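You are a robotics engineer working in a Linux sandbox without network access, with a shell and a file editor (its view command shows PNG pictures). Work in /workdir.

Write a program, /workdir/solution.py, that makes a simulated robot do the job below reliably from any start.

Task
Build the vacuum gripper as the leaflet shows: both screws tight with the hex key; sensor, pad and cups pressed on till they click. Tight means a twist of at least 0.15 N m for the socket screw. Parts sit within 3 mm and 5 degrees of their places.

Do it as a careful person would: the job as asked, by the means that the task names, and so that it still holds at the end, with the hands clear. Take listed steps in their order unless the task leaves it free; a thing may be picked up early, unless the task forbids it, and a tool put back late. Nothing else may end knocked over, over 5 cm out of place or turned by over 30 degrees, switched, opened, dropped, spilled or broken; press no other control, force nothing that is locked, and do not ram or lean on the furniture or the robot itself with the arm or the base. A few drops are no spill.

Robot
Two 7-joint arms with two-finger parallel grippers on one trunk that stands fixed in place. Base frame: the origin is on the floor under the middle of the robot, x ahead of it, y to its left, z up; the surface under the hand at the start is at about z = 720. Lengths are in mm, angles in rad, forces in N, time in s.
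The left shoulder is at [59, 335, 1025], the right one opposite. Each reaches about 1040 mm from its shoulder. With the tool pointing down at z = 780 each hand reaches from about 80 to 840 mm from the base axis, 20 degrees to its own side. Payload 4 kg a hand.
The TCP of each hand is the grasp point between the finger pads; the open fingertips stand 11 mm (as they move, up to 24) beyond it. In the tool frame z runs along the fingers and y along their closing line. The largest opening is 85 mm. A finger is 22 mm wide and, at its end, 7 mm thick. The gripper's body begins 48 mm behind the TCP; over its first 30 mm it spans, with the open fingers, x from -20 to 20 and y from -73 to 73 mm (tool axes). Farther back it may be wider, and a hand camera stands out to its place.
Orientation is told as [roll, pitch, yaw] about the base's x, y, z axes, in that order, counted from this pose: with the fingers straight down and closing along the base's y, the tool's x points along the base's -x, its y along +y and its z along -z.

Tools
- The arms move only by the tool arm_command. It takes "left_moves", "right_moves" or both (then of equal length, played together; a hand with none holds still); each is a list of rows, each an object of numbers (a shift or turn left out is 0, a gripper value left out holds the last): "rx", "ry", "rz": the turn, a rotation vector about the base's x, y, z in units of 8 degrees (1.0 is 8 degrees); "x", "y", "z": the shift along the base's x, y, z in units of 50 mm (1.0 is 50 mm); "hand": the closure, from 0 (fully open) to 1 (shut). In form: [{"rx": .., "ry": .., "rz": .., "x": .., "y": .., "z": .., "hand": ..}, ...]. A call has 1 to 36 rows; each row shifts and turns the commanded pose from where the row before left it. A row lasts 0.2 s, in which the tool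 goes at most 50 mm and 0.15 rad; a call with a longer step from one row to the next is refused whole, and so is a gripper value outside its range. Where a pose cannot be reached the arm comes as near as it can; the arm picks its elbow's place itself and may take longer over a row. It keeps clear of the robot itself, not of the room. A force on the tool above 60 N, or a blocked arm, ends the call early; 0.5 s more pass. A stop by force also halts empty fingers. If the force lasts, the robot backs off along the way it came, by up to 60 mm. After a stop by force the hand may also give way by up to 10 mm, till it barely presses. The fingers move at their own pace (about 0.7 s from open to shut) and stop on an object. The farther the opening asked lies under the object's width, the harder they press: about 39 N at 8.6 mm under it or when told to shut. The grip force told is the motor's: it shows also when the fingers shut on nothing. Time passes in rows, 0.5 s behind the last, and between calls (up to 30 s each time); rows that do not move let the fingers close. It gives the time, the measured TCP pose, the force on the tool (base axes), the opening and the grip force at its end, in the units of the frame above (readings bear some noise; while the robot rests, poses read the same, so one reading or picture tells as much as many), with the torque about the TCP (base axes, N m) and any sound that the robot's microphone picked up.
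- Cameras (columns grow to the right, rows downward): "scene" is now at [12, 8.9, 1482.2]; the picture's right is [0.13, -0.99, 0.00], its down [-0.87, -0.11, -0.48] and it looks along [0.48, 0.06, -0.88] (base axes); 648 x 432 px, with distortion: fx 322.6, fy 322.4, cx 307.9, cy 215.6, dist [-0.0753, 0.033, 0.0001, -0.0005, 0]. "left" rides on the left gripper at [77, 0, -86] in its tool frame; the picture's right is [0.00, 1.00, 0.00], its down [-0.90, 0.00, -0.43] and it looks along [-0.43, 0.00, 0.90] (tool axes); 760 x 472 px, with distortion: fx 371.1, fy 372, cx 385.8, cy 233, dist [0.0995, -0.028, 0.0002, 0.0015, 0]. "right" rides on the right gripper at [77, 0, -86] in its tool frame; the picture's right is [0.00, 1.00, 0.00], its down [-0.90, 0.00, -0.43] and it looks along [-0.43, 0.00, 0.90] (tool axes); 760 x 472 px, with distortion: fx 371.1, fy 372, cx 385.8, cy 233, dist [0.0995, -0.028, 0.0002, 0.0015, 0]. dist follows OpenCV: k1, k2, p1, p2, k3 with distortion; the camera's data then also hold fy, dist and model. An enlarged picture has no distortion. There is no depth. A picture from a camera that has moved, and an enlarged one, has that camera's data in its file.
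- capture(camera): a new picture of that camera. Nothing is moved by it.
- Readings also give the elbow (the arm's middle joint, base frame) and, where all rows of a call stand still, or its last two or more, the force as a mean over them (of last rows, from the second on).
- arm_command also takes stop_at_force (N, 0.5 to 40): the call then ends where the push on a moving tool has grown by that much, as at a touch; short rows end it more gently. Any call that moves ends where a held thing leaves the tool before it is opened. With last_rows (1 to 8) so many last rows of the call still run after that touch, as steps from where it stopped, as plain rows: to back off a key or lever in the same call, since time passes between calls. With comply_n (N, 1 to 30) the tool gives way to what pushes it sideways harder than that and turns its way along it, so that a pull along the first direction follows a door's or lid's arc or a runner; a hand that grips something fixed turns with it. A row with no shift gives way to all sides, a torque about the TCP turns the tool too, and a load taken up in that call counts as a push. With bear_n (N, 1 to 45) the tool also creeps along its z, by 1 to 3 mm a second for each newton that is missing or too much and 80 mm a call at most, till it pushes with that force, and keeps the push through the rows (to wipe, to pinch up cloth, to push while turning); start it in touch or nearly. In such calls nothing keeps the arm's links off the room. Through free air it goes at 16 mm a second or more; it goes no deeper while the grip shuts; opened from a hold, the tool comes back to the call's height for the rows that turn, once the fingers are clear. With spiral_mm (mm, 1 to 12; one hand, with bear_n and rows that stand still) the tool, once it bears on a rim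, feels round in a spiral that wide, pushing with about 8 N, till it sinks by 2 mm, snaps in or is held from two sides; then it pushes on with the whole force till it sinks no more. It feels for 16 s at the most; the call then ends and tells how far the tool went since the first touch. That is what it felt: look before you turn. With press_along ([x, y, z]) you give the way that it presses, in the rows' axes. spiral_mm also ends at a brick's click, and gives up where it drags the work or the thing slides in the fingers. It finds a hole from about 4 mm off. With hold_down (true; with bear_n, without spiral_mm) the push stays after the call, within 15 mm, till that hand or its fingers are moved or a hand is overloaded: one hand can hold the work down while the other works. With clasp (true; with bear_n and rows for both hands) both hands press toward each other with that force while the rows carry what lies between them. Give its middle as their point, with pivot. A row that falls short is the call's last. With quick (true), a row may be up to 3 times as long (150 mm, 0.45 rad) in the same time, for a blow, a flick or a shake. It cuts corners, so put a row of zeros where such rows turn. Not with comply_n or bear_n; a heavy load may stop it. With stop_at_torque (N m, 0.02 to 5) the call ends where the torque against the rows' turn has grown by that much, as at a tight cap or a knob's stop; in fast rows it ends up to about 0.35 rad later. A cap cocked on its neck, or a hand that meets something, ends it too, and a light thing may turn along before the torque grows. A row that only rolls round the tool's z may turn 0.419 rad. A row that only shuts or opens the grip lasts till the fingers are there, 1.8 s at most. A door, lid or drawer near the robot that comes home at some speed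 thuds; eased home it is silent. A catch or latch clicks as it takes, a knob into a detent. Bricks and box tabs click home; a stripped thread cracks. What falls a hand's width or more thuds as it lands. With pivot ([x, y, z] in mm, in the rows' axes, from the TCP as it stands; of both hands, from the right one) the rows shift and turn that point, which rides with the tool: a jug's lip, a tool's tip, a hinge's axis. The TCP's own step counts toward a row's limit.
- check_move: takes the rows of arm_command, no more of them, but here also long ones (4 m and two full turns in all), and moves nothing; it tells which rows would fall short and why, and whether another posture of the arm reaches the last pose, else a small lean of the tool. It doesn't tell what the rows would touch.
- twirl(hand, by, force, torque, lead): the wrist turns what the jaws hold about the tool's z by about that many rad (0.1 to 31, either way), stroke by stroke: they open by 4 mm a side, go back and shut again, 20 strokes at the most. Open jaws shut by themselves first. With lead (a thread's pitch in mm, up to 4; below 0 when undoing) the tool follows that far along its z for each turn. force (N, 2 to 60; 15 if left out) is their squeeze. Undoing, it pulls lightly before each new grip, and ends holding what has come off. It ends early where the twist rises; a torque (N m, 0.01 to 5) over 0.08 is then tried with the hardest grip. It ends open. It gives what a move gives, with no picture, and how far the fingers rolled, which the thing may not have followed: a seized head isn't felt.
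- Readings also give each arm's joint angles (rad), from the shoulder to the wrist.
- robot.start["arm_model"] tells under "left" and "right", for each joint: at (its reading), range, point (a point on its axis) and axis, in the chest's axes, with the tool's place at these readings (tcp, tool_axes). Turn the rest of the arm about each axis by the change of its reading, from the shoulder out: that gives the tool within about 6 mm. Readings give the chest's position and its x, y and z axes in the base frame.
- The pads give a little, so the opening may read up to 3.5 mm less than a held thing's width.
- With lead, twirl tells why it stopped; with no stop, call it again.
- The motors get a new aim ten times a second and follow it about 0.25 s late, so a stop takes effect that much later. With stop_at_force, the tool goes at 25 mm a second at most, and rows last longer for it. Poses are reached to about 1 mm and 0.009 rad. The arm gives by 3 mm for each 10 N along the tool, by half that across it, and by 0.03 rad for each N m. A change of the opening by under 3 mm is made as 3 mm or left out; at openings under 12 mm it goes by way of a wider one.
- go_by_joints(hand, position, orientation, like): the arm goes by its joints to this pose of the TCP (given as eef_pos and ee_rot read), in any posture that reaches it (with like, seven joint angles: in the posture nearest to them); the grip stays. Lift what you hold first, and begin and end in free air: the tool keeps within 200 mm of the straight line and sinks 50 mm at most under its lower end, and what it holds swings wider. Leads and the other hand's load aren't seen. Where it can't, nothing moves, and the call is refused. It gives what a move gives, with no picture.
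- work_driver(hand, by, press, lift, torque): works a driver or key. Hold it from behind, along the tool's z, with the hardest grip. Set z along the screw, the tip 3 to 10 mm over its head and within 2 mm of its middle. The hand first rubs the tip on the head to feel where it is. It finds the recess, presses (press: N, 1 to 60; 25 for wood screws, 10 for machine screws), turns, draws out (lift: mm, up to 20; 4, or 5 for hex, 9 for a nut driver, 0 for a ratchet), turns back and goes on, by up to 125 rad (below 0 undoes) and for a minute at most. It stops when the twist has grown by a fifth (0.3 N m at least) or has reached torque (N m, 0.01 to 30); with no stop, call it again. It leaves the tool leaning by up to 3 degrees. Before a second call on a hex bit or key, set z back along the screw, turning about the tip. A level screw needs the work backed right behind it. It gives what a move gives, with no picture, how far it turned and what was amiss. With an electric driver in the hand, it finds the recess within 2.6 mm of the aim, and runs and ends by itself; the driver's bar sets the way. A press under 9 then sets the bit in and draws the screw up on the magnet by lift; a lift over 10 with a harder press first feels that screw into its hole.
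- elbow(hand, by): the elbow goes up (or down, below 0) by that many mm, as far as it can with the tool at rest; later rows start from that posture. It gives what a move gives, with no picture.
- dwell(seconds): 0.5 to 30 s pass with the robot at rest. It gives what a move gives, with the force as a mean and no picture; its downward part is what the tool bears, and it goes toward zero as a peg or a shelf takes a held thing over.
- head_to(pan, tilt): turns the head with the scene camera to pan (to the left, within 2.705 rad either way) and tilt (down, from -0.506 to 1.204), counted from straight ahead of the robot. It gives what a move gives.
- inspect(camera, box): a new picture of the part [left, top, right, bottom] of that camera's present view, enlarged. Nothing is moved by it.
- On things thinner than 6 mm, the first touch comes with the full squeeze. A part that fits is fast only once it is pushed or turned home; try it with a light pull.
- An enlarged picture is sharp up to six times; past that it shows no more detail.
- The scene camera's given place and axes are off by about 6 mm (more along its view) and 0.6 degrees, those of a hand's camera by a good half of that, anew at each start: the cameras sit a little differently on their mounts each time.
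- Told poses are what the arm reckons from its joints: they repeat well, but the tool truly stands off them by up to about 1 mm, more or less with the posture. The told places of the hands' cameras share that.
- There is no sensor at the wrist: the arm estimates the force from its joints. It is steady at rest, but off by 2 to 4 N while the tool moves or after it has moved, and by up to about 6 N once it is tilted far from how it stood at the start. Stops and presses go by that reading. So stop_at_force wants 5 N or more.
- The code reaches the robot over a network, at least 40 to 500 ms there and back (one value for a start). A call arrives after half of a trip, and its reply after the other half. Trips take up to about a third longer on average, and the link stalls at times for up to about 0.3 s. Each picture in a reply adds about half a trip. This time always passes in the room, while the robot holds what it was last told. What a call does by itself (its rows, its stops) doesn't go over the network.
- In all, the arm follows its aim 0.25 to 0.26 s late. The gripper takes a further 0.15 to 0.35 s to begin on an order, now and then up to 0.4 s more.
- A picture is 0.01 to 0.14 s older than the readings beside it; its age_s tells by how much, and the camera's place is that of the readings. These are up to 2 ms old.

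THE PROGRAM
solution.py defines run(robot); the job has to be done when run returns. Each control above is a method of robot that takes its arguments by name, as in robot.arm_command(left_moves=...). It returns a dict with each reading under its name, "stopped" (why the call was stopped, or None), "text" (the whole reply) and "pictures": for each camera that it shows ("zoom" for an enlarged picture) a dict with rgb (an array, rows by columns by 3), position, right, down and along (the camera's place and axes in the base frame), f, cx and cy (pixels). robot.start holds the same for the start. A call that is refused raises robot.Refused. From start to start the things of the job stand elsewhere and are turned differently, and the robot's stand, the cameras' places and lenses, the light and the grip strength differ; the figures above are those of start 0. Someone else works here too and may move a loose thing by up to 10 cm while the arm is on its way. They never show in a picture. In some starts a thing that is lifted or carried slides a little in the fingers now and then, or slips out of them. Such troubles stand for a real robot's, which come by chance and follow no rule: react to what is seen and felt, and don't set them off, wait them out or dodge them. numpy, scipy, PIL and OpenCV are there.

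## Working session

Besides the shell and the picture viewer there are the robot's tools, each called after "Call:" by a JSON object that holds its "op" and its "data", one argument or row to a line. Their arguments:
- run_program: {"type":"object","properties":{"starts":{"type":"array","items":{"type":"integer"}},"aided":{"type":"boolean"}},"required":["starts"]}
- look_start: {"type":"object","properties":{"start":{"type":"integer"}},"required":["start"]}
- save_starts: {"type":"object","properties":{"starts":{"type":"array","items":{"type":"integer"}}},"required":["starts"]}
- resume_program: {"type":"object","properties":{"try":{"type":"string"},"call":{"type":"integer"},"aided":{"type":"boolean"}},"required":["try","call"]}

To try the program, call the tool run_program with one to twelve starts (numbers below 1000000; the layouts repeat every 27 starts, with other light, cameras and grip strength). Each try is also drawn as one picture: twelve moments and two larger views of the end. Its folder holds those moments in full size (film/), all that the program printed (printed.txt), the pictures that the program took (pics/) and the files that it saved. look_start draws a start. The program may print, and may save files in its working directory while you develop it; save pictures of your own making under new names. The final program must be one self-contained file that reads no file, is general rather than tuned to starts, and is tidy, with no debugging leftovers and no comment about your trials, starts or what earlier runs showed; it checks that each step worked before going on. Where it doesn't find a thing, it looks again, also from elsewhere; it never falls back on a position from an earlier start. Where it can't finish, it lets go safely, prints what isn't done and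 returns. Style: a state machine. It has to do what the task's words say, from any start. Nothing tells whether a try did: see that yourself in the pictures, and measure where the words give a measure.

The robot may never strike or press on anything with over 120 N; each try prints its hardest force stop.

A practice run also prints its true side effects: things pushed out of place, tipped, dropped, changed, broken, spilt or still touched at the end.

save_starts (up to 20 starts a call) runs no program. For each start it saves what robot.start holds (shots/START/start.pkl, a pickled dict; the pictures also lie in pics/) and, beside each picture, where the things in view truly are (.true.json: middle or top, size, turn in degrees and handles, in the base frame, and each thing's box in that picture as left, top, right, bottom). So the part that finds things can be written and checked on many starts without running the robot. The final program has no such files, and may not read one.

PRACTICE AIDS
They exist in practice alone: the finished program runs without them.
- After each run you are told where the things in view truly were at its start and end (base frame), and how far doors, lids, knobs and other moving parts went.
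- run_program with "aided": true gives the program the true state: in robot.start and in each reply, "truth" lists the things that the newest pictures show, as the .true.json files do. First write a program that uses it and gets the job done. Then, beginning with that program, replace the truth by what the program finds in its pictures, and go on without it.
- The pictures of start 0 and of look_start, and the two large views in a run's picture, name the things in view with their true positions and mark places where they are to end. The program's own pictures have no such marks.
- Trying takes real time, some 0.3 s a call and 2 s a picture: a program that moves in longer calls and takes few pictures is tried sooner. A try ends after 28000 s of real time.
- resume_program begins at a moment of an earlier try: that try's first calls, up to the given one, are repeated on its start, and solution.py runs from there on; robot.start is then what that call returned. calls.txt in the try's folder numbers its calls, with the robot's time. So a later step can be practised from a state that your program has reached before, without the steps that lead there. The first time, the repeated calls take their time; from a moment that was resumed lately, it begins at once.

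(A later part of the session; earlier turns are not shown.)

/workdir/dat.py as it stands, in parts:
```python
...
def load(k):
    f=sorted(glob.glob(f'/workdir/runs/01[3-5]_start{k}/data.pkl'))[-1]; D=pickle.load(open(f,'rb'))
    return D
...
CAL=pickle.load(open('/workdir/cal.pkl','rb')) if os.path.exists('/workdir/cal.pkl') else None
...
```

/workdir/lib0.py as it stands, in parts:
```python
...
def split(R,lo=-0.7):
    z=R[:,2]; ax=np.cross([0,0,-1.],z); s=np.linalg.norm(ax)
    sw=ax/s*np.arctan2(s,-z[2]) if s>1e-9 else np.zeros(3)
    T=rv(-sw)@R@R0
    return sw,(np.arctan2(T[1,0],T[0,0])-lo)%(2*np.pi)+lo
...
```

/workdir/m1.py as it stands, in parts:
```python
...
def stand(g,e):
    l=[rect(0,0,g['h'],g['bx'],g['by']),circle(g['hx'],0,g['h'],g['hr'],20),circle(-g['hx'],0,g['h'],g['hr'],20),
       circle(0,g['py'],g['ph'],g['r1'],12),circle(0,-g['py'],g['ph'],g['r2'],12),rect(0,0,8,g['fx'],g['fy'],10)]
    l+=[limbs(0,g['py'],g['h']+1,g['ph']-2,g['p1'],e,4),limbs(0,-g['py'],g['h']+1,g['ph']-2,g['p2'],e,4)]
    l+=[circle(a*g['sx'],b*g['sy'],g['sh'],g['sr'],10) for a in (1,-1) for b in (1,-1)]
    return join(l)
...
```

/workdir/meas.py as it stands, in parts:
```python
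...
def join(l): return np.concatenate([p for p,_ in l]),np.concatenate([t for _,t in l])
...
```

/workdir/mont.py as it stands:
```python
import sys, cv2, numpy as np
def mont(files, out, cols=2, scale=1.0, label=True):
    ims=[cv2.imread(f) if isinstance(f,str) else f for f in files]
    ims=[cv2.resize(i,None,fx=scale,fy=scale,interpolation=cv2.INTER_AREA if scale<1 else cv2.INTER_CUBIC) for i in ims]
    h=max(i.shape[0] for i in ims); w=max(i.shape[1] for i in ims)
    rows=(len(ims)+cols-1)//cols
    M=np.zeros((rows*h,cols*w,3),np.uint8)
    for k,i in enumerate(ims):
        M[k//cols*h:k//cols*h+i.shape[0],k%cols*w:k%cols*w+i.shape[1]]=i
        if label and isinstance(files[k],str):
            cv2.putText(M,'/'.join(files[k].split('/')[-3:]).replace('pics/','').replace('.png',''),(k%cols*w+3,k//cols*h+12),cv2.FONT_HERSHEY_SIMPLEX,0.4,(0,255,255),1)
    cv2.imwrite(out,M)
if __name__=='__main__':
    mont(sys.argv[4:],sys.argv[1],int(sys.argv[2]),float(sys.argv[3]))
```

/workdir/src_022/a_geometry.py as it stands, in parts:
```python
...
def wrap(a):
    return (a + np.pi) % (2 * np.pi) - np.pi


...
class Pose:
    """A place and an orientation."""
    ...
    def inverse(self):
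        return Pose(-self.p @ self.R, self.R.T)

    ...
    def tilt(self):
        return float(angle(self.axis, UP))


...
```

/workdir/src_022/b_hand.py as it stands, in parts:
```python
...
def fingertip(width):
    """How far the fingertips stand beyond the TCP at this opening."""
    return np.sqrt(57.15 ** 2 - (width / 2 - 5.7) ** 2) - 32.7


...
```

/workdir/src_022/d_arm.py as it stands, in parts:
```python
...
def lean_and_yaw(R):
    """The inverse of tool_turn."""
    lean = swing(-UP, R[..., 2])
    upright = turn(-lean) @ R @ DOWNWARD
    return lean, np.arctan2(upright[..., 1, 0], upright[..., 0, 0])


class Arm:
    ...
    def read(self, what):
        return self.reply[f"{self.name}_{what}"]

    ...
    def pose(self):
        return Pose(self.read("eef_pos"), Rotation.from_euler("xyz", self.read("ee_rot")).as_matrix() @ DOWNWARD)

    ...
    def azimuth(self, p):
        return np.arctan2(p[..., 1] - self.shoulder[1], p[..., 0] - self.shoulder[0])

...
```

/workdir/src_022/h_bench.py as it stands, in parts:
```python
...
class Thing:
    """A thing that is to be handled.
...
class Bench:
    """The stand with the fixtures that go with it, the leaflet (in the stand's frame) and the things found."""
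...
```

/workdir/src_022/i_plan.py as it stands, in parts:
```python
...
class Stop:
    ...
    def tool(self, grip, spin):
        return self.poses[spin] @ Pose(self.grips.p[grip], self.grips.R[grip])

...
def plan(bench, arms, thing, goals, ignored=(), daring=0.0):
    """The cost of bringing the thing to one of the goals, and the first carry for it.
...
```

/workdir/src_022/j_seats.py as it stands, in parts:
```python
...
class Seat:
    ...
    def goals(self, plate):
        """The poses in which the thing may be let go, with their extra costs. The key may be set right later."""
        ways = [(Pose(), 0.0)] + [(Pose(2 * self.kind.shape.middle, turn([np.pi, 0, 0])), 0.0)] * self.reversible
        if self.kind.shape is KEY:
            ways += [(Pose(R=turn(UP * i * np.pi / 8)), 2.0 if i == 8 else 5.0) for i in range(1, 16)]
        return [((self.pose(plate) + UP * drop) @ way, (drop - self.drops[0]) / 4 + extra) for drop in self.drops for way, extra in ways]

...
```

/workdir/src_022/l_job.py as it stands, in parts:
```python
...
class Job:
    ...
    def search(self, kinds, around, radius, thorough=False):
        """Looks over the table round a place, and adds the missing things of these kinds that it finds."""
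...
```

```bash
cd /workdir && cat > t35.py <<'EOF'
import glob,re,numpy as np,sys
for f in sorted(sum([glob.glob(f'runs/{r}_*/log.txt') for r in sys.argv[1:]],[])):
    L=open(f).read().split('\n')
    for i,l in enumerate(L):
        m=re.search(r'insert ([LR]) screw at \((\S+),',l)
        if not m: continue
        blk=[]
        for k in L[i+1:]:
            blk.append(k)
            if re.search(r'  ?choose|recover',k): break
        t='\n'.join(blk)
        low=re.findall(r'lower \S+ <\S+ \S+ \S+ t(\d+)@(\S+) \S+> (\S+) -> (\w+)',t)
        g=re.findall(r'measure_grip \S+ -> \S+ <(\S+) \S+ (\S+) t(\d+).*op([\d.]+) err\[(.*?)\] tilt(\d+)',t)
        ft=re.findall(r'step=3 -> (\S+) at.*F\[(.*?)\]',t)
        res='BAD' if 'does not sit' in t else 'noin' if 'does not go' in t else 'slip' if 'Slipped' in t else 'ok'
        if low: print(res,f[5:-8],l.split()[0],m[1],m[2],'lean',180-int(low[-1][0]),'@',low[-1][1],'depth',low[-1][2],'n',len(low),'grip',g[-1] if g else '', ft[-1] if ft else '')
EOF
python3 t35.py 018 021 022 | sort -k1,1 -k11,11n | sed "s/'//g; s/  */ /g" | cut -c1-170
```

```text
BAD 018_start12 399 L -21 lean 36 @ -0 depth 7.20 n 1 grip (-8.0, 41.2, 144, 12.90, -0.8 -0.3 0.9, 2) (-0.40, 0.9 0.3 1. )
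BAD 018_start14 299 R 21 lean 27 @ 135 depth 7.20 n 1 grip (4.6, 42.4, 152, 12.70, 0.7 -0.3 0.4, 1) (-0.40, 1.2 -0.2 -2.7)
BAD 021_start39 371 L 21 lean 36 @ 0 depth 7.20 n 1 grip (-11.6, 44.3, 144, 11.50, 0.1 -0.5 1.8, 3) (-0.14, 0.6 -0.1 2. )
BAD 022_start29 400 L 21 lean 36 @ -0 depth 7.20 n 1 grip (-10.9, 43.4, 144, 11.60, 0.3 0.4 2.3, 2) (-0.04, 1.4 1. 1.1)
BAD 022_start29 468 R 21 lean 35 @ 0 depth 7.20 n 2 grip (-10.1, 44.6, 145, 11.60, 1.7 1. 1.4, 6) (0.72, 3.6 1.2 3.2)
BAD 022_start33 471 L 21 lean 36 @ -0 depth 7.20 n 1 grip (-10.6, 45.1, 144, 12.90, 1.4 -1.2 0.4, 4) (0.50, -1. -1.4 1.3)
BAD 022_start46 367 R 21 lean 36 @ 0 depth 7.20 n 1 grip (-10.8, 43.5, 144, 11.50, 0.3 -0.4 2.5, 4) (0.67, 0.4 0.7 6.5)
BAD 018_start11 500 L -21 lean 36 @ 20 depth 10.20 n 1 grip (-11.5, 43.8, 144, 11.60, -0.8 -0.3 2.1, 0) (-0.61, 1. 0.3 2.2)
BAD 018_start17 349 L 21 lean 36 @ 1 depth 10.20 n 1 grip (-10.5, 45.5, 144, 11.60, 1.7 1.2 2.1, 4) (1.42, 1.7 1.7 0.6)
noin 022_start36 421 L 21 lean 35 @ -0 depth 7.20 n 7 grip (-9.8, 45.5, 145, 11.60, 4.2 -0. 1. , 18) (7.75, 2.3 -0.9 -0.9)
noin 022_start31 693 R -21 lean 34 @ -20 depth 10.20 n 7 grip (-10.0, 44.1, 146, 11.50, 2.5 1.2 2.3, 12) (12.17, 4. -0.2 3.8)
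ok 018_start0 342 L 21 lean 36 @ 0 depth 7.20 n 1 grip (-10.5, 44.8, 144, 11.70, 0.5 -0.4 2.4, 5) (0.19, 3.5 3.2 0.3)
ok 018_start10 341 L -21 lean 36 @ 39 depth 7.20 n 1 grip (-7.5, 41.7, 144, 12.80, -0.2 -0. 0.1, 1) (-0.19, 2.8 -2.2 1.4)
ok 018_start11 458 L 21 lean 46 @ 0 depth 7.20 n 1 grip (-14.6, 39.9, 134, 12.80, -1. 0.1 -0.4, 2) (0.16, 2.1 -1.9 1.9)
ok 018_start12 355 R 21 lean 36 @ 135 depth 7.20 n 1 grip (-7.7, 40.9, 144, 12.90, 1.5 -0.8 1.5, 0) (0.22, 0.5 2.5 -2. )
ok 018_start13 315 R 21 lean 36 @ 0 depth 7.20 n 1 grip (-11.3, 44.3, 144, 11.20, 1.4 0.2 2.3, 0) (-0.65, -0.5 1.2 3.2)
ok 018_start13 429 R -21 lean 36 @ -16 depth 7.20 n 1 grip (-8.2, 42.0, 144, 12.90, -0.5 0.2 1.8, 1) (-0.12, -1.7 1.5 2. )
ok 018_start15 332 L 21 lean 35 @ -120 depth 7.20 n 2 grip (-9.6, 45.8, 145, 11.60, -0.4 -0.9 0.1, 6) (-0.42, -0.7 -1.5 -0.4)
ok 018_start16 341 L 21 lean 35 @ -0 depth 7.20 n 2 grip (-9.3, 45.4, 145, 11.60, 2.6 0.2 1.5, 6) (-0.63, -0.5 1. 0.5)
ok 018_start17 658 L -21 lean 36 @ 18 depth 7.20 n 1 grip (-7.8, 42.1, 144, 12.70, 0.7 0.7 1.2, 2) (-0.40, 0. 0.3 -2. )
ok 018_start19 316 R 21 lean 36 @ -0 depth 7.20 n 1 grip (-12.4, 44.2, 144, 11.60, 0.2 0.3 0.4, 2) (-0.13, 0.4 3.2 1.3)
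ok 018_start19 360 R -21 lean 36 @ -19 depth 7.20 n 1 grip (-8.1, 41.1, 144, 12.80, -0.8 0.3 0.8, 0) (0.66, 1.1 3.1 2.1)
ok 018_start4 391 L 21 lean 36 @ -120 depth 7.20 n 1 grip (-10.5, 45.1, 144, 12.10, -0.9 -0.1 1.5, 4) (-0.04, -1.4 -0.2 -3. )
ok 018_start4 414 R -21 lean 45 @ -45 depth 7.20 n 1 grip (-15.3, 40.0, 135, 12.70, -0.6 0.4 0.6, 1) (0.13, -0.2 -0.2 1.8)
ok 018_start8 312 R 21 lean 54 @ 120 depth 7.20 n 1 grip (-21.2, 38.8, 126, 11.70, 0. -0. -0.2, 1) (-0.88, -1.2 0.1 0.9)
ok 021_start12 316 L 21 lean 36 @ -0 depth 7.20 n 1 grip (-10.4, 43.7, 144, 11.60, 1.2 -1.7 2.3, 4) (0.59, 2.7 2. 1.4)
ok 021_start13 336 R 21 lean 36 @ 0 depth 7.20 n 1 grip (-11.5, 44.6, 144, 11.50, 0.3 0.1 1.5, 1) (0.18, 0.1 1.1 3.5)
ok 021_start13 481 R -21 lean 36 @ -10 depth 7.20 n 1 grip (-8.3, 40.5, 144, 12.90, -0.2 -0. 0.8, 1) (0.07, 0.6 1.5 2.1)
ok 021_start14 291 R 21 lean 27 @ 135 depth 7.20 n 1 grip (4.6, 42.2, 153, 12.70, -0.1 -0.2 0. , 1) (0.46, 1.8 -0.7 -0.9)
ok 021_start15 342 R 21 lean 55 @ 120 depth 7.20 n 1 grip (-17.0, 39.0, 125, 11.60, 0.2 -1. 0.6, 1) (-0.39, 0.9 -0.1 0.4)
ok 021_start15 362 R -21 lean 63 @ -59 depth 7.20 n 3 grip (18.5, 32.8, 116, 12.70, 1. -0.3 0.6, 3) (0.60, 1.5 4.4 1. )
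ok 021_start16 329 L 21 lean 36 @ -0 depth 7.20 n 1 grip (-10.8, 45.6, 144, 11.60, 1.4 -0.7 1.1, 3) (-0.41, -0.9 -0.2 0.2)
ok 021_start16 372 L -21 lean 36 @ 7 depth 7.20 n 1 grip (-7.7, 41.7, 144, 12.70, 0.4 -0.2 1.3, 1) (-0.60, 0.4 -0.8 0.1)
ok 021_start18 343 L -21 lean 36 @ 16 depth 7.20 n 1 grip (-7.3, 41.8, 144, 12.90, -0.2 0.5 0.1, 0) (0.98, 1.2 -0.7 1. )
ok 021_start27 324 L 21 lean 36 @ -0 depth 7.20 n 1 grip (-10.4, 43.9, 144, 12.90, 0.9 0.2 1. , 1) (0.22, -2. 2.2 -2.4)
ok 021_start35 332 R -21 lean 36 @ -15 depth 7.20 n 1 grip (-7.4, 41.5, 144, 12.70, -0.8 -0.6 0.8, 1) (0.51, -0.8 0. 2.4)
ok 021_start4 408 R -21 lean 36 @ -20 depth 7.20 n 1 grip (-8.8, 40.9, 144, 12.70, -0.6 0. 0.2, 0) (0.10, 0.2 -0.5 0.9)
ok 021_start42 397 L 21 lean 45 @ -120 depth 7.20 n 1 grip (-11.2, 39.8, 134, 12.80, -0.1 0. -1.1, 1) (-0.34, 2.4 1.8 2.2)
ok 022_start12 385 L 21 lean 36 @ 0 depth 7.20 n 1 grip (-10.6, 43.2, 144, 11.60, -0.1 -0.4 2. , 1) (0.66, 2.4 0.8 1. )
ok 022_start12 464 L -21 lean 36 @ 4 depth 7.20 n 1 grip (-8.7, 41.3, 144, 12.90, -0.9 -0.4 0.6, 1) (-0.26, 2.4 0.2 -0.5)
ok 022_start27 387 L 21 lean 35 @ 0 depth 7.20 n 2 grip (-9.8, 45.3, 145, 11.80, 2.7 1.1 1.2, 8) (-0.48, -1.9 1.5 -0.9)
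ok 022_start28 386 R 21 lean 35 @ -0 depth 7.20 n 2 grip (-11.1, 44.4, 145, 11.50, 1.4 -0.3 1.5, 6) (0.53, 0.5 2. 1.1)
ok 022_start29 538 R -21 lean 36 @ -8 depth 7.20 n 1 grip (-7.9, 41.3, 144, 12.90, -0.5 -0.5 0.5, 2) (0.48, 1. 1.2 2. )
ok 022_start30 548 L 21 lean 45 @ -120 depth 7.20 n 1 grip (-14.8, 40.3, 135, 12.80, 0.5 0.3 0.5, 0) (0.48, 0.2 3. -1.8)
ok 022_start30 626 L -21 lean 36 @ 10 depth 7.20 n 1 grip (-7.5, 42.0, 144, 12.80, -0.4 -0.8 0.9, 3) (0.07, -0.9 0.3 -0.4)
ok 022_start31 654 R 21 lean 55 @ 120 depth 7.20 n 1 grip (-17.3, 38.1, 125, 13.30, 1.2 -0.7 0.6, 1) (-0.12, -2.6 -4.5 -0.1)
ok 022_start31 776 R -21 lean 35 @ -42 depth 7.20 n 1 grip (-8.0, 42.2, 145, 13.00, -0.3 1.5 1.1, 0) (-0.09, 3.4 1. 1.4)
ok 022_start32 399 R 21 lean 36 @ -0 depth 7.20 n 1 grip (-11.6, 42.3, 144, 12.30, -1.1 -1. 1.6, 2) (-0.02, -0.3 0.6 2.2)
ok 022_start33 551 L -21 lean 36 @ 4 depth 7.20 n 1 grip (-8.3, 41.3, 144, 12.90, 0.3 -1.4 0.9, 0) (0.16, -0.5 -1.5 1.2)
ok 022_start34 398 L 21 lean 36 @ 0 depth 7.20 n 1 grip (-10.0, 45.0, 144, 11.60, 1. -0.1 -0.1, 2) (0.16, -0.3 -0.3 1.5)
ok 022_start34 441 L -21 lean 35 @ 14 depth 7.20 n 1 grip (-7.4, 41.3, 145, 12.70, 0.8 -0.2 1.3, 2) (0.89, -0.8 1.6 1. )
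ok 022_start36 526 R 21 lean 35 @ -0 depth 7.20 n 1 grip (-11.6, 43.2, 145, 11.60, -0.1 -0.3 2.2, 0) (0.76, -1.1 2.1 -0.6)
ok 022_start44 411 R 21 lean 36 @ 0 depth 7.20 n 1 grip (-10.8, 44.2, 144, 11.60, -0.2 -1.2 1.6, 4) (0.54, 0.8 -0.5 1.4)
ok 022_start46 445 L -21 lean 36 @ -0 depth 7.20 n 1 grip (-7.7, 41.7, 144, 12.70, -1.6 0.1 -0.4, 0) (-0.23, 1.2 -0.3 -0.8)
ok 018_start0 431 L -21 lean 36 @ -1 depth 10.20 n 1 grip (-7.7, 41.5, 144, 12.90, -0.5 -0.1 -0.8, 3) (0.21, 2.4 3.9 -0.8)
ok 018_start14 376 L -21 lean 36 @ 0 depth 10.20 n 1 grip (-7.7, 41.3, 144, 12.70, -1.1 1.1 1.1, 1) (-0.13, -1.6 -0.1 -1.6)
ok 018_start15 388 L -21 lean 36 @ 1 depth 10.20 n 1 grip (-7.8, 42.2, 144, 12.70, -0.6 0. -0.2, 1) (-0.52, 1.6 1.3 -0.5)
ok 018_start16 699 L -21 lean 36 @ 0 depth 10.20 n 1 grip (-10.2, 43.6, 144, 12.70, 0.4 -0.4 0.9, 1) (-0.35, 0.3 1.6 -0.5)
ok 018_start8 351 L -21 lean 37 @ 0 depth 10.20 n 1 grip (-8.4, 41.9, 143, 12.80, -1.1 -0.7 -0.2, 0) (-0.21, -0.1 0.5 1.9)
ok 021_start12 394 L -21 lean 36 @ 9 depth 10.20 n 1 grip (-11.3, 42.5, 144, 11.60, -0.1 0.2 2. , 3) (-0.03, 1.9 0.3 -0.1)
ok 021_start14 333 L -21 lean 36 @ 0 depth 10.20 n 1 grip (-8.3, 41.6, 144, 12.70, -0.7 1. 0.7, 1) (0.35, -1.6 -0.4 -3.2)
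ok 021_start27 367 R -21 lean 35 @ -15 depth 10.20 n 2 grip (-11.5, 42.7, 145, 11.80, 0.3 -0.2 2.7, 9) (-0.12, -0.6 0.2 1.6)
ok 021_start35 287 L 21 lean 27 @ -120 depth 10.20 n 1 grip (3.9, 45.7, 153, 13.10, -0.1 0.3 0.1, 2) (-0.61, 0. 0.4 0.4)
ok 021_start39 451 L -21 lean 36 @ 9 depth 10.20 n 1 grip (-10.9, 43.5, 144, 11.50, -0.1 0. 1.4, 0) (-0.35, 0.7 0.3 2.5)
ok 021_start4 368 R 21 lean 27 @ 135 depth 10.20 n 1 grip (-4.7, 46.6, 153, 11.50, -0.1 0.3 1.3, 3) (0.36, -0.3 -1. 2.8)
ok 021_start42 630 L -21 lean 36 @ 1 depth 10.20 n 1 grip (-8.6, 42.5, 144, 12.80, -0.7 -0. 0.9, 3) (-0.63, -0.7 0.4 1.7)
ok 022_start27 439 R -21 lean 36 @ -15 depth 10.20 n 1 grip (-12.3, 42.9, 144, 11.80, -1.4 1.1 2.4, 2) (-0.15, -0.4 -0.6 1.4)
ok 022_start28 438 R -21 lean 35 @ -10 depth 10.20 n 1 grip (-11.8, 42.9, 145, 12.50, -0.7 -0.1 1.6, 2) (0.13, 0.3 2.6 1.2)
ok 022_start32 438 R -21 lean 36 @ -15 depth 10.20 n 1 grip (-11.4, 43.0, 144, 12.70, -1.8 -1.4 0.5, 2) (-0.49, 0.1 -0.1 0.5)
ok 022_start36 566 R -21 lean 35 @ -12 depth 10.20 n 2 grip (-11.4, 43.2, 145, 11.60, 0.1 0.5 2.9, 5) (0.32, -1.6 1.3 0.2)
ok 022_start44 452 R -21 lean 35 @ -12 depth 10.20 n 1 grip (-11.9, 42.9, 145, 11.60, -0.1 0.6 2.3, 3) (0.32, 0.4 -1.2 -0.8)
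ok 018_start10 301 L 21 lean 28 @ -136 depth 13.70 n 1 grip (8.1, 47.4, 152, 11.60, -0.9 -0.9 -0.1, 2) (0.94, 0.3 0. -1.9)
ok 018_start11 536 R -21 lean 8 @ -0 depth 13.70 n 1 grip (0.3, 46.4, 172, 12.80, -0.3 0. 0.9, 1) (1.21, 0.4 0.5 1.8)
ok 018_start17 387 R 21 lean 0 @ 15 depth 13.70 n 1 grip (-4.3, 47.4, 180, 11.60, 0.4 -0.5 0.9, 1) (-0.38, 3.5 1.4 0.9)
ok 021_start18 303 R 21 lean 27 @ 135 depth 13.70 n 1 grip (3.9, 47.4, 153, 11.00, 0.3 -1. 0.6, 1) (0.46, 0.7 -0.4 0.3)
ok 021_start39 409 R 21 lean 9 @ 2 depth 13.70 n 1 grip (-8.6, 45.8, 171, 12.80, -1.2 0.3 0. , 2) (-0.54, -0.3 1.3 0.4)
ok 022_start29 517 L 21 lean 9 @ 173 depth 13.70 n 1 grip (0.0, 46.5, 171, 13.30, -0.6 0.5 0.1, 1) (-0.93, 1.2 -0.2 -2.3)
ok 022_start33 506 R 21 lean 9 @ -1 depth 13.70 n 1 grip (-3.8, 46.4, 171, 12.90, 0.8 -0.9 1. , 2) (1.32, -0.7 0.5 2. )
ok 022_start46 402 R 21 lean 27 @ -4 depth 13.70 n 1 grip (-17.3, 44.6, 153, 12.70, -0.8 -0.5 0.4, 1) (0.41, 2.6 1. 3.8)
```

```bash
cd /workdir && cat t17.py; ./lg 022_start27 585 640 200 | grep -v "settle"| head -30; ./lg 022_start27 985 1012 220 | grep -v "settle"
```

```text
from dat import *
import sys
from multiprocessing import Pool
LF=pickle.load(open('leaf.pkl','rb')); TH=pickle.load(open('things.pkl','rb'))
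class Rb: start=None
arms=[Arm(Rb,'left'),Arm(Rb,'right')]
def desc(v):
    l,y=lean_and_yaw(v.tool.R); return f"{v.arm.name[0]} lean{np.degrees(np.linalg.norm(l)):.0f} tw{wrap(y-v.arm.azimuth(v.tool.p)-np.pi):.1f}"
def one(k):
    B=Bench(Pose(CAL[k]['left'][0]),Pose(*LF[k])); B.things=[Thing(KINDS[n],Pose(p,R)) for n,p,R in TH[k]]+[Thing(KINDS['key'],B.stand@KEY_HOME)]
    plate=B.stand+UP*PLATE_LEVEL; out=[]; N=0; T0=time.time()
    for seat in SEATS:
        L=[t for t in B.things if t.kind is seat.kind and not t.seat]
        if not L: continue
        t=L[0]; log=[]; t0=time.time()
        for i in range(4):
            c,a,b=plan(B,arms,t,seat.goals(plate))
            if a is None: log.append('NO PLAN ways=%d'%len(ways_out(B.bare_skin(t.kind.shape,t.pose),B.obstacles(t)))); break
            N+=1; log.append(f"[{c:.1f} tilt{np.degrees(t.pose.tilt):.0f} {desc(a)} w{len(a.way)} -> {desc(b)} z{b.pose.p[2]-seat.pose(plate).p[2]:.1f}]"); p0=B.stand.local(t.middle); t.pose=b.pose
            if i==0: c0=c; q=p0
            if t.pose.p[2]>TABLE+40: break
        if len(sys.argv)>1 or 'NO' in log[-1] or c0>(8 if seat.kind.name not in('screw','sensor') else 15) or time.time()-t0>8 or seat.name=="screw at (21, 0)": out.append(f"{k} {seat.name} from {np.round(B.stand.local(t.middle) if 'NO' in log[0] else q)} {' '.join(log)} t{time.time()-t0:.1f}")
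        t.pose=plate@Pose(seat.place); t.seat=seat.name
    return '\n'.join(out+[f'{k}: {N} carries {time.time()-T0:.0f}s'])
for r in Pool(2).imap(one,[int(x) for x in sys.argv[1:]] or K): print(r,flush=True)
 588 1373.4 . arm_command {} heard: snap [652. -87.7 823.6] F [-5.1 3. 12.7]
 590 1376.2 plan pad[666.1 230.6 739.5] .. -> [3.05 (left at <666.1 230.6 726.0 t0@0 y177> tool <663.8 230.8 763.0 t171@-3 y-3> w52 way1) (left at <642.8 -29.4 790.0 t0@138 y153> tool <640.8 -28.3 827
 590 1376.2 pick 
 593 1384.0 refit pad 0.99 moved [ 0.1 0. -0.1] turned0.0 err[0.1 0.7 0.4] tilt0
 594 1387.1 feel left <663.8 230.8 763.0 t171@-3 y-3> -> 0.07 at[664.2 230.9 763.1] F[-2. -0.4 0. ] op61.6 
 595 1388.5 set_width left 43.00 -> None op43.7 gf0.1 F[-2.5 -0.4 -0.7] 
 597 1390.9 set_width left 61.00 -> None op61.6 gf0.1 F[-2.4 -0.6 -0.7] 
 598 1392.4 PRINT pick: the fingers did not get the pad
 598 1392.4 make_sure pad[666.1 230.6 739.5]
 604 1399.6 locate L pad [666.1 230.6 739.5] pad[666.1 230.6 739.5] -> None cpu2.5
 604 1399.6 search [pad] [666.1 230.6 739.5] 150 False
 616 1423.3 scan 4 views
616 1423 seen pad: 0.97[700. 221.] 0.08[588. 111.] 0.07[668. 278.] 0.07[625. 274.] 0.06[573. 276.] 0.06[561. 270.] 0.06[687. 122.] 0.02[647. 193.] cpu11.1
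 622 1433.0 locate L pad [699.9 221.3 741.5] -> <708.4 226.7 734.4 t51@-149 y-19> err[ 0.4 1.3 -0.1] tilt50 cpu2.1
 622 1433.0 search [pad] [666.1 230.6 739.5] 150 True
 622 1433.0 plan pad[699.4 221.3 742.9] .. -> [4.01 (right at <708.4 226.7 734.4 t51@-149 y-149> tool <686.5 213.6 760.8 t147@31 y31> w52 way1) (right at <642.8 -29.4 790.0 t0@138 y123> tool <645.3 -3
 622 1433.0 pick 
 626 1443.4 refit pad 0.99 moved [-1.8 -0.9 -0.2] turned0.3 err[-1.4 0.4 -0.4] tilt50
 627 1446.9 feel right <684.8 212.7 760.7 t147@31 y31> -> 0.02 at[683.8 213.3 760.4] F[-0.5 -0.7 0.8] op60.8 
 629 1450.0 set_width right 43.00 -> None op52.1 gf34.2 F[-0.5 -0.5 1. ] 
 631 1452.6 insert 
 631 1452.6 insert R pad
 633 1458.0 still_holds R -> True op52.1 gf34.2 
 634 1458.0 refit pad 0.59 moved [-0.3 0.3 -0.5] turned0.2 err[-0.2 0.3 0.6] tilt0
 634 1458.0 measure_grip R -> 0.68 <7.5 -0.2 36.3 t162@-180 y180> pad[641.8 -28.7 831.6] op52.10 err[-0.2 0.3 0.6] tilt0 
 635 1458.0 refit plate 0.60 moved [-0.5 1.1 -0.1] turned0.0 err[-0.9 3.3 -0.4] tilt0
 635 1458.0 refit plate 0.71 moved [-0. -0. 0.1] turned0.4 err[-0.9 3.2 -0.3] tilt0
 636 1460.3 feel right <643.1 -24.8 838.0 t162@-72 y108> -> -0.04 at[643.2 -24.6 838. ] F[0. 0.8 0.6] op52.1 
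 637 1461.8 feel right <643.1 -24.8 827.0 t162@-72 y108> step=3 -> 0.56 at[643.2 -25.3 827.6] F[-0.1 -0.9 1.2] op52.1 
 637 1461.8 lower R <643.1 -24.8 827.0 t162@-72 y108> 7.00 -> True 
 986 1958.0 . arm_command {} heard: snap [595.3 20. 845.8] F [-5.5 1.4 16.2]
 988 1960.5 plan cup[554.6 -14.8 729.4] .. -> [17.09 (right at <554.6 -14.8 738.7 t180@18 y-57> tool <546.7 -2.6 744.8 t126@-57 y-57> w20 way1) (right at <431.1 98.5 733.5 t100@-60 y120> tool <429.4 101.5 748.9 t154@-60 
 988 1960.5 pick 
 991 1970.1 . elbow {'hand': 'right', 'by': 200} [527.1 27.8 770.5] F [0.4 0. 1.3]
 993 1971.3 refit cup 0.42 moved [-0.1 -1.1 -0.1] turned0.0 err[ 0.5 -1. 0.3] tilt180
 994 1974.3 feel right <546.6 -3.7 744.7 t126@-57 y-57> -> -0.46 at[547.1 -3.6 744.1] F[-0.4 0. 1.5] op29.3 
 998 1979.1 set_width right 11.50 -> None op15.2 gf10.8 F[ 0.1 -0.8 3.4] 
1000 1981.8 lay_down 
1000 1981.8 lay_down R [<431.1 98.5 733.5 t100@-60 y120>]
1002 1990.7 still_holds R -> True op15.2 gf10.9 
1003 1990.7 refit cup 0.43 moved [-0.1 0.2 -0.3] turned1.5 err[-1.9 2.3 -2.3] tilt100
1003 1990.7 refit cup 0.45 moved [-0. 0.1 0. ] turned0.8 err[-1.9 2.4 -2.3] tilt100
1003 1990.7 refit cup 0.56 moved [-0.8 1.6 0.5] turned0.5 err[-2. 2.6 1. ] tilt100
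1003 1990.7 refit cup 0.51 moved [-0.4 0.9 0.1] turned4.0 err[-1.6 1.9 0.7] tilt100
1003 1990.7 refit cup 0.55 moved [-0.2 0.4 0.2] turned6.1 err[-1.4 1.4 0.8] tilt100
1003 1990.7 refit cup 0.46 moved [ 0. -0.1 -0.3] turned3.4 err[-0.9 0.6 1.1] tilt100
1003 1990.7 measure_grip R -> 3.12 <3.7 0.1 12.3 t54@180 y0> cup[435. 92.6 770. ] op15.20 err[-2. 2.6 1. ] tilt100 
1003 1990.7 PRINT lay_down: the cup cannot be put there as it lies in the fingers
1003 1990.7 still_holds R -> True op15.2 gf10.9 
1003 1990.7 put_aside R
1003 1990.7 lay_down R list50
1003 1990.7 still_holds R -> True op15.2 gf10.9 
1003 1990.7 lay_down R list50
1003 1990.7 still_holds R -> True op15.2 gf10.9 
1003 1990.7 lay_down R list50
1003 1990.7 still_holds R -> True op15.2 gf10.9 
1004 1995.0 . arm_command {'stop_at_force': 6.0} stopped in row 10 (right hand): the force on the tool changed by as much as was asked; the commanded pose now lies on the row's line, as far along as the tool got [429.2 1
1004 1995.0 feel right <429.4 102.3 720.0 t154@-60 y120> -> 27.60 at[429.2 101.9 747.6] F[ 0. -0.1 0.9] op15.2 
1005 1996.2 . arm_command {'stop_at_force': 6.0} stopped in row 2 (right hand): the force on the tool changed by as much as was asked; the commanded pose now lies on the row's line, as far along as the tool got [429.3 10
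1005 1996.2 feel right <429.4 102.3 720.0 t154@-60 y120> -> 27.50 at[429.3 102. 747.5] F[0.4 0.1 0.7] op15.2 
1006 1997.5 set_width right 29.00 -> None op29.6 gf0.1 F[0.3 0.2 0.8] 
1007 1998.8 make_sure cup[434.9 92.3 733.1]
```

```bash
cd /workdir && ./lg 022_start44 690 930 170 | grep -v "settle\|still_holds\|refit plate\|  *feel\| plan " | head -90
```

```text
 690 1488.3 set_width left 23.00 -> None op23.2 gf0.1 F[-1.4 -2.1 -0.6] 
 691 1489.7 check 
 693 1490.8 refit spring 0.95 moved [-0.6 0.2 -0.3] turned0.2 err[-0.4 -0.5 -0.3] tilt0
 693 1490.8 fasten 
 693 1490.8 pick 
 697 1499.8 refit spring 0.64 moved [-1. 0.7 -0.2] turned0.6 err[-0.4 -1.1 -0.2] tilt0
 700 1506.0 set_width right 5.00 -> None op13.2 gf26.8 F[ 1.1 -0.4 2.1] 
 702 1508.7 insert 
 702 1508.7 insert R spring at (50, -50)
 703 1510.7 . arm_command {} stopped in row 5 (right hand): the held thing left the tool; the commanded pose is now the measured one [661.6 67. 865.1] F [-0.1 -0.1 -0.7]
 703 1510.7 PRINT insert: the fingers have closed further on the part
 705 1513.3 set_width right 23.00 -> None op22.8 gf0.0 F[ 0.6 -0.1 -0.4] 
 706 1515.5 make_sure spring[666.9 65.7 732. ]
 711 1525.5 . elbow {'hand': 'right', 'by': 200} [587.9 58.8 838.3] F [-0.6 -1. 0.3]
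 713 1526.7 locate R spring [666.9 65.7 732. ] spring[666.9 65.7 732. ] -> None 
 713 1526.7 search [spring] [666.9 65.7 732. ] 150 False
 729 1552.0 scan 5 views
729 1552 seen spring: 0.65[565. 149.] 0.48[ 704. -210.] 0.31[ 635. -155.] 0.23[695. -11.] 0.11[673. 34.] 0.11[624. 113.] 0.09[640. 34.] 0.09[625. 208.] 0.07[670. 108.] 0.
 738 1564.7 locate L spring [565.4 149.2 733. ] -> <563.3 144.1 733.0 t90@63 y-27> err[-1.1 0.2 -3. ] tilt61 cpu2.9
 738 1564.7 search [spring] [666.9 65.7 732. ] 150 True
 738 1564.7 pick 
 742 1578.4 refit spring 0.00 moved [ 0.6 0.2 -0. ] turned0.0 err[44.4 41.6 -0. ] tilt0
 742 1578.4 PRINT pick: the spring is not seen where it was
 742 1578.4 make_sure spring[436.8 114.4 728. ]
 749 1589.1 locate L spring [436.8 114.4 728. ] spring[436.8 114.4 728. ] -> None 
 749 1589.1 search [spring] [436.8 114.4 728. ] 150 False
 755 1596.2 scan 2 views
755 1596 seen spring: 0.69[393. 72.] 0.14[562. 106.] 0.06[566. 198.] cpu1.7
 761 1602.9 locate L spring [392.8 71.6 729.7] -> <392.9 71.9 720.0 t0@-10 y0> err[-0.1 -1.1 0. ] tilt0 
 761 1602.9 search [spring] [436.8 114.4 728. ] 150 True
 761 1602.9 pick 
 764 1612.2 refit spring 0.76 moved [-0.5 0.2 -0.1] turned0.0 err[-0.3 -1.2 -0.1] tilt0
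 766 1616.5 set_width left 5.00 -> None op14.0 gf32.2 F[-1.5 -1.1 0.3] 
 768 1619.1 insert 
 768 1619.1 insert L spring at (50, -50)
 771 1624.0 refit spring 0.71 moved [ 0.1 -0.4 -0.1] turned0.4 err[-0. -1.2 0.3] tilt0
 771 1624.0 measure_grip L -> 0.46 <-2.0 0.2 28.9 t162@-0 y180> spring[695. -82.2 840.3] op14.00 err[-0. -1.2 0.3] tilt0 
 777 1631.5 lower L <689.8 -77.0 809.1 t162@-42 y-42> 29.40 -> True 
 778 1632.7 set_width left 23.00 -> None op23.2 gf0.1 F[-0.4 -2.8 -0.4] 
 779 1634.0 check 
 781 1635.1 refit spring 0.95 moved [-0.5 0.2 -0.8] turned0.1 err[-0.7 -1.5 -0.8] tilt0
 781 1635.1 fasten 
 781 1635.1 pick 
 785 1647.9 refit spring 0.73 moved [-0.8 -0.4 -0.1] turned0.0 err[-0.9 -1.5 -0.1] tilt0
 789 1654.8 set_width right 5.00 -> None op14.0 gf34.2 F[-1.8 -0.7 -0.1] 
 791 1658.2 insert 
 791 1658.2 insert R spring at (-50, 50)
 794 1662.9 refit spring 0.62 moved [ 0.8 0.5 -0.7] turned0.3 err[-1.8 -0.6 -1.2] tilt0
 794 1662.9 measure_grip R -> 1.25 <0.6 -0.0 26.8 t180@-170 y180> spring[594.2 19.4 838.8] op13.20 err[-1.8 -0.6 -1.2] tilt0 
 800 1670.5 lower R <594.1 18.6 807.9 t180@178 y28> 29.40 -> True 
 801 1671.8 set_width right 23.00 -> None op23.2 gf0.1 F[-1.4 0.7 -0.1] 
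 802 1673.0 check 
 804 1674.2 refit spring 0.82 moved [-0.3 -0.2 -0.3] turned0.2 err[-0.8 -1.3 -0.2] tilt0
 804 1674.2 fasten 
 804 1674.2 pick 
 808 1686.3 refit spring 0.24 moved [0.5 0.1 0. ] turned0.3 err[-0.6 0.3 -3. ] tilt61
 808 1686.3 PRINT pick: the spring is not seen where it was
 808 1686.3 make_sure spring[566.9 151.2 733. ]
 813 1694.0 . elbow {'hand': 'left', 'by': 200} [517.9 214.6 841. ] F [-1.5 -1.2 0.2]
 818 1700.3 locate L spring [566.9 151.2 733. ] spring[566.9 151.2 733. ] -> None cpu2.6
 818 1700.3 search [spring] [566.9 151.2 733. ] 150 False
 827 1715.1 scan 3 views
827 1715 seen spring: 0.68[569. 150.] 0.17[717. 219.] 0.09[570. 203.] 0.08[617. 108.] 0.07[664. 155.] 0.07[665. 250.] 0.06[570. 251.] cpu3.7
 835 1727.3 . elbow {'hand': 'left', 'by': 200} [499.6 169.3 850.3] F [-0.7 -1.8 -0.4]
 837 1728.5 locate L spring [568.7 149.8 733. ] -> <574.0 155.9 733.0 t90@-139 y-49> err[-0. -0.4 -3. ] tilt61 cpu2.4
 837 1728.5 search [spring] [566.9 151.2 733. ] 150 True
 837 1728.5 pick 
 840 1740.1 refit spring 0.78 moved [1. 0.8 0.4] turned2.5 err[ 1. 0.4 -2.6] tilt61
 843 1745.5 set_width left 5.00 -> None op13.2 gf32.0 F[-0.1 -2.1 -0.2] 
 845 1748.2 insert 
 845 1748.2 insert L spring at (-50, -50)
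 847 1756.7 . elbow {'hand': 'left', 'by': 200} [576. -89.6 854.9] F [ 0.1 -0.8 -0.1]
 849 1757.8 refit spring 0.67 moved [-0.3 -0.2 -0.1] turned0.4 err[ 3. -0.4 -1.7] tilt154
 849 1757.8 measure_grip L -> 0.45 <-1.5 0.1 30.0 t135@0 y180> spring[595. -83.4 840.3] op13.20 err[ 3. -0.4 -1.7] tilt154 
 855 1764.7 . arm_command {'stop_at_force': 6.0} stopped in row 3 (left hand): the force on the tool changed by as much as was asked; the commanded pose now lies on the r
 855 1764.7 lower L <575.2 -88.7 802.9 t135@18 y19> 29.40 -> False 
 858 1767.1 refit spring 0.65 moved [ 0. -0.2 -0. ] turned0.5 err[ 2.9 -0.2 -2.1] tilt153
 858 1767.1 measure_grip L -> 0.22 <-1.5 0.3 30.1 t136@0 y180> spring[593.9 -83.2 841.9] op13.20 err[ 2.9 -0.2 -2.1] tilt153 
 863 1773.0 . arm_command {'stop_at_force': 6.0} stopped in row 4 (left hand): the force on the tool changed by as much as was asked; the commanded pose now lies on the r
 863 1773.0 lower L <576.7 -87.8 803.2 t136@18 y19> 29.40 -> False 
 866 1775.5 refit spring 0.73 moved [ 0.1 -0.1 0. ] turned0.3 err[ 3.1 -0.2 -1.7] tilt153
 866 1775.5 measure_grip L -> 0.18 <-1.3 0.4 30.1 t136@0 y180> spring[596.1 -82.2 842.3] op13.20 err[ 3.1 -0.2 -1.7] tilt153 
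 872 1782.7 . arm_command {'stop_at_force': 6.0} stopped in row 5 (left hand): the force on the tool changed by as much as was asked; the commanded pose now lies on the r
 872 1782.7 lower L <573.6 -88.7 803.2 t136@18 y19> 29.40 -> False 
 875 1785.1 refit spring 0.74 moved [0.5 0.1 0.1] turned0.3 err[ 3.6 0.3 -2.1] tilt152
 875 1785.1 measure_grip L -> 0.54 <-0.9 0.4 30.5 t136@0 y180> spring[590.6 -84.7 834.9] op13.20 err[ 3.6 0.3 -2.1] tilt152 
 881 1791.9 . arm_command {'stop_at_force': 6.0} stopped in row 4 (left hand): the force on the tool changed by as much as was asked; the commanded pose now lies on the r
 881 1791.9 lower L <575.4 -86.6 803.4 t136@18 y19> 29.40 -> False 
 884 1794.3 refit spring 0.71 moved [-0.3 -0.1 -0.1] turned0.2 err[ 3.3 0.1 -2.6] tilt152
 884 1794.3 measure_grip L -> 0.32 <-1.2 0.4 30.3 t136@0 y180> spring[594.3 -80.9 841.4] op13.20 err[ 3.3 0.1 -2.6] tilt152 
```

```bash
cd /workdir && cat > t36.py <<'EOF'
from dat import *
import sys,prog
from multiprocessing import Pool
LF=pickle.load(open('leaf.pkl','rb')); TH=pickle.load(open('things.pkl','rb'))
class Rb: start=None
arms=[Arm(Rb,'left'),Arm(Rb,'right')]
prog.HOLDS['screw'][0].least=float(sys.argv[1])
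def desc(v):
    l,y=lean_and_yaw(v.tool.R); return f"{v.arm.name[0]}{np.degrees(np.linalg.norm(l)):.0f} tw{wrap(y-v.arm.azimuth(v.tool.p)-np.pi):.1f}"
def one(k):
    B=Bench(Pose(CAL[k]['left'][0]),Pose(*LF[k])); B.things=[Thing(KINDS[n],Pose(p,R)) for n,p,R in TH[k]]+[Thing(KINDS['key'],B.stand@KEY_HOME)]
    plate=B.stand+UP*PLATE_LEVEL; out=[]
    for seat in SEATS[:4]:
        L=[t for t in B.things if t.kind is seat.kind and not t.seat]
        if not L: continue
        t=L[0]; log=[]; t0=time.time()
        for i in range(4 if seat in SCREW_SEATS else 0):
            c,a,b=plan(B,arms,t,seat.goals(plate))
            if a is None: log.append('NO PLAN'); break
            g=a.tool.inverse()@a.pose; bite=fingertip(13)-g(UP*26)[2]
            log.append(f"[{c:.1f} {desc(a)}>{desc(b)} b{bite:.1f} z{b.pose.p[2]-seat.pose(plate).p[2]:.0f}]"); t.pose=b.pose
            if t.pose.p[2]>TABLE+40: break
        if log: out.append(' '.join(log))
        t.pose=plate@Pose(seat.place); t.seat=seat.name
    return f'{k} {B.stand.p[:2].round()} '+' || '.join(out)
for r in Pool(2).imap(one,K): print(r,flush=True)
EOF
python3 t36.py 3.5; echo; python3 t36.py 5
```

```text
0 [645. -30.] [13.3 r0 tw-1.2>r0 tw1.0 b2.0 z-38] [8.6 r45 tw1.0>r36 tw-0.5 b2.0 z8] || [10.0 l47 tw0.7>l36 tw-2.3 b0.5 z5]
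1 [594.  21.] [12.7 r1 tw2.0>r0 tw0.7 b6.0 z-38] [8.6 l45 tw-0.8>l36 tw0.5 b2.0 z8] || [10.8 l24 tw0.6>l54 tw-1.5 b2.0 z8]
2 [595.  20.] [12.0 r1 tw1.1>r0 tw1.1 b3.5 z-38] [8.5 l45 tw-0.5>l36 tw0.5 b2.0 z8] || [11.5 r45 tw-1.7>r36 tw-0.6 b2.0 z5]
3 [595. -80.] [11.1 r10 tw0.1>r9 tw0.6 b3.5 z-38] [7.9 l45 tw-1.0>l36 tw0.7 b2.0 z8] || [10.5 r1 tw-1.1>r0 tw-1.0 b6.0 z-38] [7.0 l45 tw0.5>l36 tw0.7 b2.0 z5]
4 [594. -31.] [11.2 r0 tw-0.6>r0 tw-1.0 b3.5 z-38] [7.9 l45 tw0.4>l36 tw0.6 b2.0 z8] || [10.2 r9 tw-0.2>r9 tw-1.0 b3.5 z-38] [6.8 l45 tw0.4>l36 tw0.9 b2.0 z5]
5 [595.  69.] [10.8 r9 tw0.2>r9 tw0.3 b3.5 z-38] [7.7 r45 tw0.3>r36 tw-0.6 b2.0 z8] || [8.1 r45 tw1.6>r36 tw-0.7 b3.5 z8]
6 [ 644. -131.] NO PLAN || [9.7 r0 tw-0.3>r0 tw-1.0 b6.0 z-38] [6.4 l45 tw0.4>l36 tw0.7 b2.0 z5]
7 [595. -29.] [12.1 l54 tw1.1>l27 tw1.3 b3.5 z8] || [11.0 r10 tw0.9>r9 tw0.1 b3.5 z-38] [7.6 l45 tw1.5>l36 tw0.9 b2.0 z5]
8 [595. -30.] [8.0 r39 tw2.1>r27 tw-0.5 b3.5 z8] || NO PLAN
9 [645. -30.] [12.2 r1 tw0.3>r0 tw-0.8 b3.5 z-38] [7.8 l45 tw0.6>l36 tw0.6 b2.0 z8] || [10.7 r25 tw-1.1>r54 tw1.6 b0.5 z8]
10 [595.  21.] NO PLAN || [8.5 l27 tw0.8>l54 tw-1.8 b3.5 z8]
13 [594.  21.] [11.4 r1 tw-0.7>r0 tw0.9 b6.0 z-38] [8.1 r45 tw0.9>r36 tw-0.6 b2.0 z8] || NO PLAN
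15 [595. -79.] [15.9 r19 tw-0.3>r63 tw-1.4 b2.0 z8] || [10.9 r16 tw1.1>r0 tw0.7 b2.0 z-38] [6.9 l45 tw-0.9>l36 tw0.7 b2.0 z5]
17 [646. -30.] [11.8 r0 tw-0.3>r0 tw1.0 b3.5 z-38] [8.5 r45 tw1.0>r36 tw-0.5 b2.0 z8] || NO PLAN
19 [694. -80.] [11.8 r0 tw-1.2>r0 tw-0.2 b3.5 z-38] [8.4 l36 tw1.1>l45 tw0.6 b2.0 z8] || [7.2 r42 tw-1.3>r36 tw-0.7 b2.0 z5]

0 [645. -30.] [13.3 r0 tw-1.2>r0 tw1.0 b2.0 z-38] [8.6 r45 tw1.0>r36 tw-0.5 b2.0 z8] || [10.0 l47 tw0.7>l36 tw-2.3 b0.5 z5]
1 [594.  21.] [12.7 r1 tw2.0>r0 tw0.7 b6.0 z-38] [8.6 l45 tw-0.8>l36 tw0.5 b2.0 z8] || [10.8 l24 tw0.6>l54 tw-1.5 b2.0 z8]
2 [595.  20.] [12.0 r1 tw1.1>r0 tw1.1 b3.5 z-38] [8.5 l45 tw-0.5>l36 tw0.5 b2.0 z8] || [11.5 r45 tw-1.7>r36 tw-0.6 b2.0 z5]
3 [595. -80.] [11.1 r10 tw0.1>r9 tw0.6 b3.5 z-38] [7.9 l45 tw-1.0>l36 tw0.7 b2.0 z8] || [10.5 r1 tw-1.1>r0 tw-1.0 b6.0 z-38] [7.0 l45 tw0.5>l36 tw0.7 b2.0 z5]
4 [594. -31.] [11.2 r0 tw-0.6>r0 tw-1.0 b3.5 z-38] [7.9 l45 tw0.4>l36 tw0.6 b2.0 z8] || [10.2 r9 tw-0.2>r9 tw-1.0 b3.5 z-38] [6.8 l45 tw0.4>l36 tw0.9 b2.0 z5]
5 [595.  69.] [10.8 r9 tw0.2>r9 tw0.3 b3.5 z-38] [7.7 r45 tw0.3>r36 tw-0.6 b2.0 z8] || [8.1 r45 tw1.6>r36 tw-0.7 b3.5 z8]
6 [ 644. -131.] NO PLAN || [9.7 r0 tw-0.3>r0 tw-1.0 b6.0 z-38] [6.4 l45 tw0.4>l36 tw0.7 b2.0 z5]
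7 [595. -29.] [12.1 l54 tw1.1>l27 tw1.3 b3.5 z8] || [11.0 r10 tw0.9>r9 tw0.1 b3.5 z-38] [7.6 l45 tw1.5>l36 tw0.9 b2.0 z5]
8 [595. -30.] [8.0 r39 tw2.1>r27 tw-0.5 b3.5 z8] || NO PLAN
9 [645. -30.] [12.2 r1 tw0.3>r0 tw-0.8 b3.5 z-38] [7.8 l45 tw0.6>l36 tw0.6 b2.0 z8] || [10.7 r25 tw-1.1>r54 tw1.6 b0.5 z8]
10 [595.  21.] NO PLAN || [8.5 l27 tw0.8>l54 tw-1.8 b3.5 z8]
13 [594.  21.] [11.4 r1 tw-0.7>r0 tw0.9 b6.0 z-38] [8.1 r45 tw0.9>r36 tw-0.6 b2.0 z8] || NO PLAN
15 [595. -79.] [15.9 r19 tw-0.3>r63 tw-1.4 b2.0 z8] || [10.9 r16 tw1.1>r0 tw0.7 b2.0 z-38] [6.9 l45 tw-0.9>l36 tw0.7 b2.0 z5]
17 [646. -30.] [11.8 r0 tw-0.3>r0 tw1.0 b3.5 z-38] [8.5 r45 tw1.0>r36 tw-0.5 b2.0 z8] || NO PLAN
19 [694. -80.] [11.8 r0 tw-1.2>r0 tw-0.2 b3.5 z-38] [8.4 l36 tw1.1>l45 tw0.6 b2.0 z8] || [7.2 r42 tw-1.3>r36 tw-0.7 b2.0 z5]
```

```bash
cd /workdir && python3 t36.py 6.3
```

```text
0 [645. -30.] [13.3 r0 tw-1.2>r0 tw1.0 b2.0 z-38] [8.6 r45 tw1.0>r36 tw-0.5 b2.0 z8] || [10.0 l47 tw0.7>l36 tw-2.3 b0.5 z5]
1 [594.  21.] [12.7 r1 tw2.0>r0 tw0.7 b6.0 z-38] [8.6 l45 tw-0.8>l36 tw0.5 b2.0 z8] || [10.8 l24 tw0.6>l54 tw-1.5 b2.0 z8]
2 [595.  20.] [12.0 r1 tw1.1>r0 tw1.1 b3.5 z-38] [8.5 l45 tw-0.5>l36 tw0.5 b2.0 z8] || [11.5 r45 tw-1.7>r36 tw-0.6 b2.0 z5]
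3 [595. -80.] [11.1 r10 tw0.1>r9 tw0.6 b3.5 z-38] [7.9 l45 tw-1.0>l36 tw0.7 b2.0 z8] || [10.5 r1 tw-1.1>r0 tw-1.0 b6.0 z-38] [7.0 l45 tw0.5>l36 tw0.7 b2.0 z5]
4 [594. -31.] [11.2 r0 tw-0.6>r0 tw-1.0 b3.5 z-38] [7.9 l45 tw0.4>l36 tw0.6 b2.0 z8] || [10.2 r9 tw-0.2>r9 tw-1.0 b3.5 z-38] [6.8 l45 tw0.4>l36 tw0.9 b2.0 z5]
5 [595.  69.] [10.8 r9 tw0.2>r9 tw0.3 b3.5 z-38] [7.7 r45 tw0.3>r36 tw-0.6 b2.0 z8] || [8.1 r45 tw1.6>r36 tw-0.7 b3.5 z8]
6 [ 644. -131.] NO PLAN || [9.7 r0 tw-0.3>r0 tw-1.0 b6.0 z-38] [6.4 l45 tw0.4>l36 tw0.7 b2.0 z5]
7 [595. -29.] [12.1 l54 tw1.1>l27 tw1.3 b3.5 z8] || [11.0 r10 tw0.9>r9 tw0.1 b3.5 z-38] [7.6 l45 tw1.5>l36 tw0.9 b2.0 z5]
8 [595. -30.] [8.0 r39 tw2.1>r27 tw-0.5 b3.5 z8] || NO PLAN
9 [645. -30.] [12.2 r1 tw0.3>r0 tw-0.8 b3.5 z-38] [7.8 l45 tw0.6>l36 tw0.6 b2.0 z8] || [10.7 r25 tw-1.1>r54 tw1.6 b0.5 z8]
10 [595.  21.] NO PLAN || [8.5 l27 tw0.8>l54 tw-1.8 b3.5 z8]
13 [594.  21.] [11.4 r1 tw-0.7>r0 tw0.9 b6.0 z-38] [8.1 r45 tw0.9>r36 tw-0.6 b2.0 z8] || NO PLAN
15 [595. -79.] [15.9 r19 tw-0.3>r63 tw-1.4 b2.0 z8] || [10.9 r16 tw1.1>r0 tw0.7 b2.0 z-38] [6.9 l45 tw-0.9>l36 tw0.7 b2.0 z5]
17 [646. -30.] [11.8 r0 tw-0.3>r0 tw1.0 b3.5 z-38] [8.5 r45 tw1.0>r36 tw-0.5 b2.0 z8] || NO PLAN
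19 [694. -80.] [11.8 r0 tw-1.2>r0 tw-0.2 b3.5 z-38] [8.4 l36 tw1.1>l45 tw0.6 b2.0 z8] || [7.2 r42 tw-1.3>r36 tw-0.7 b2.0 z5]
```

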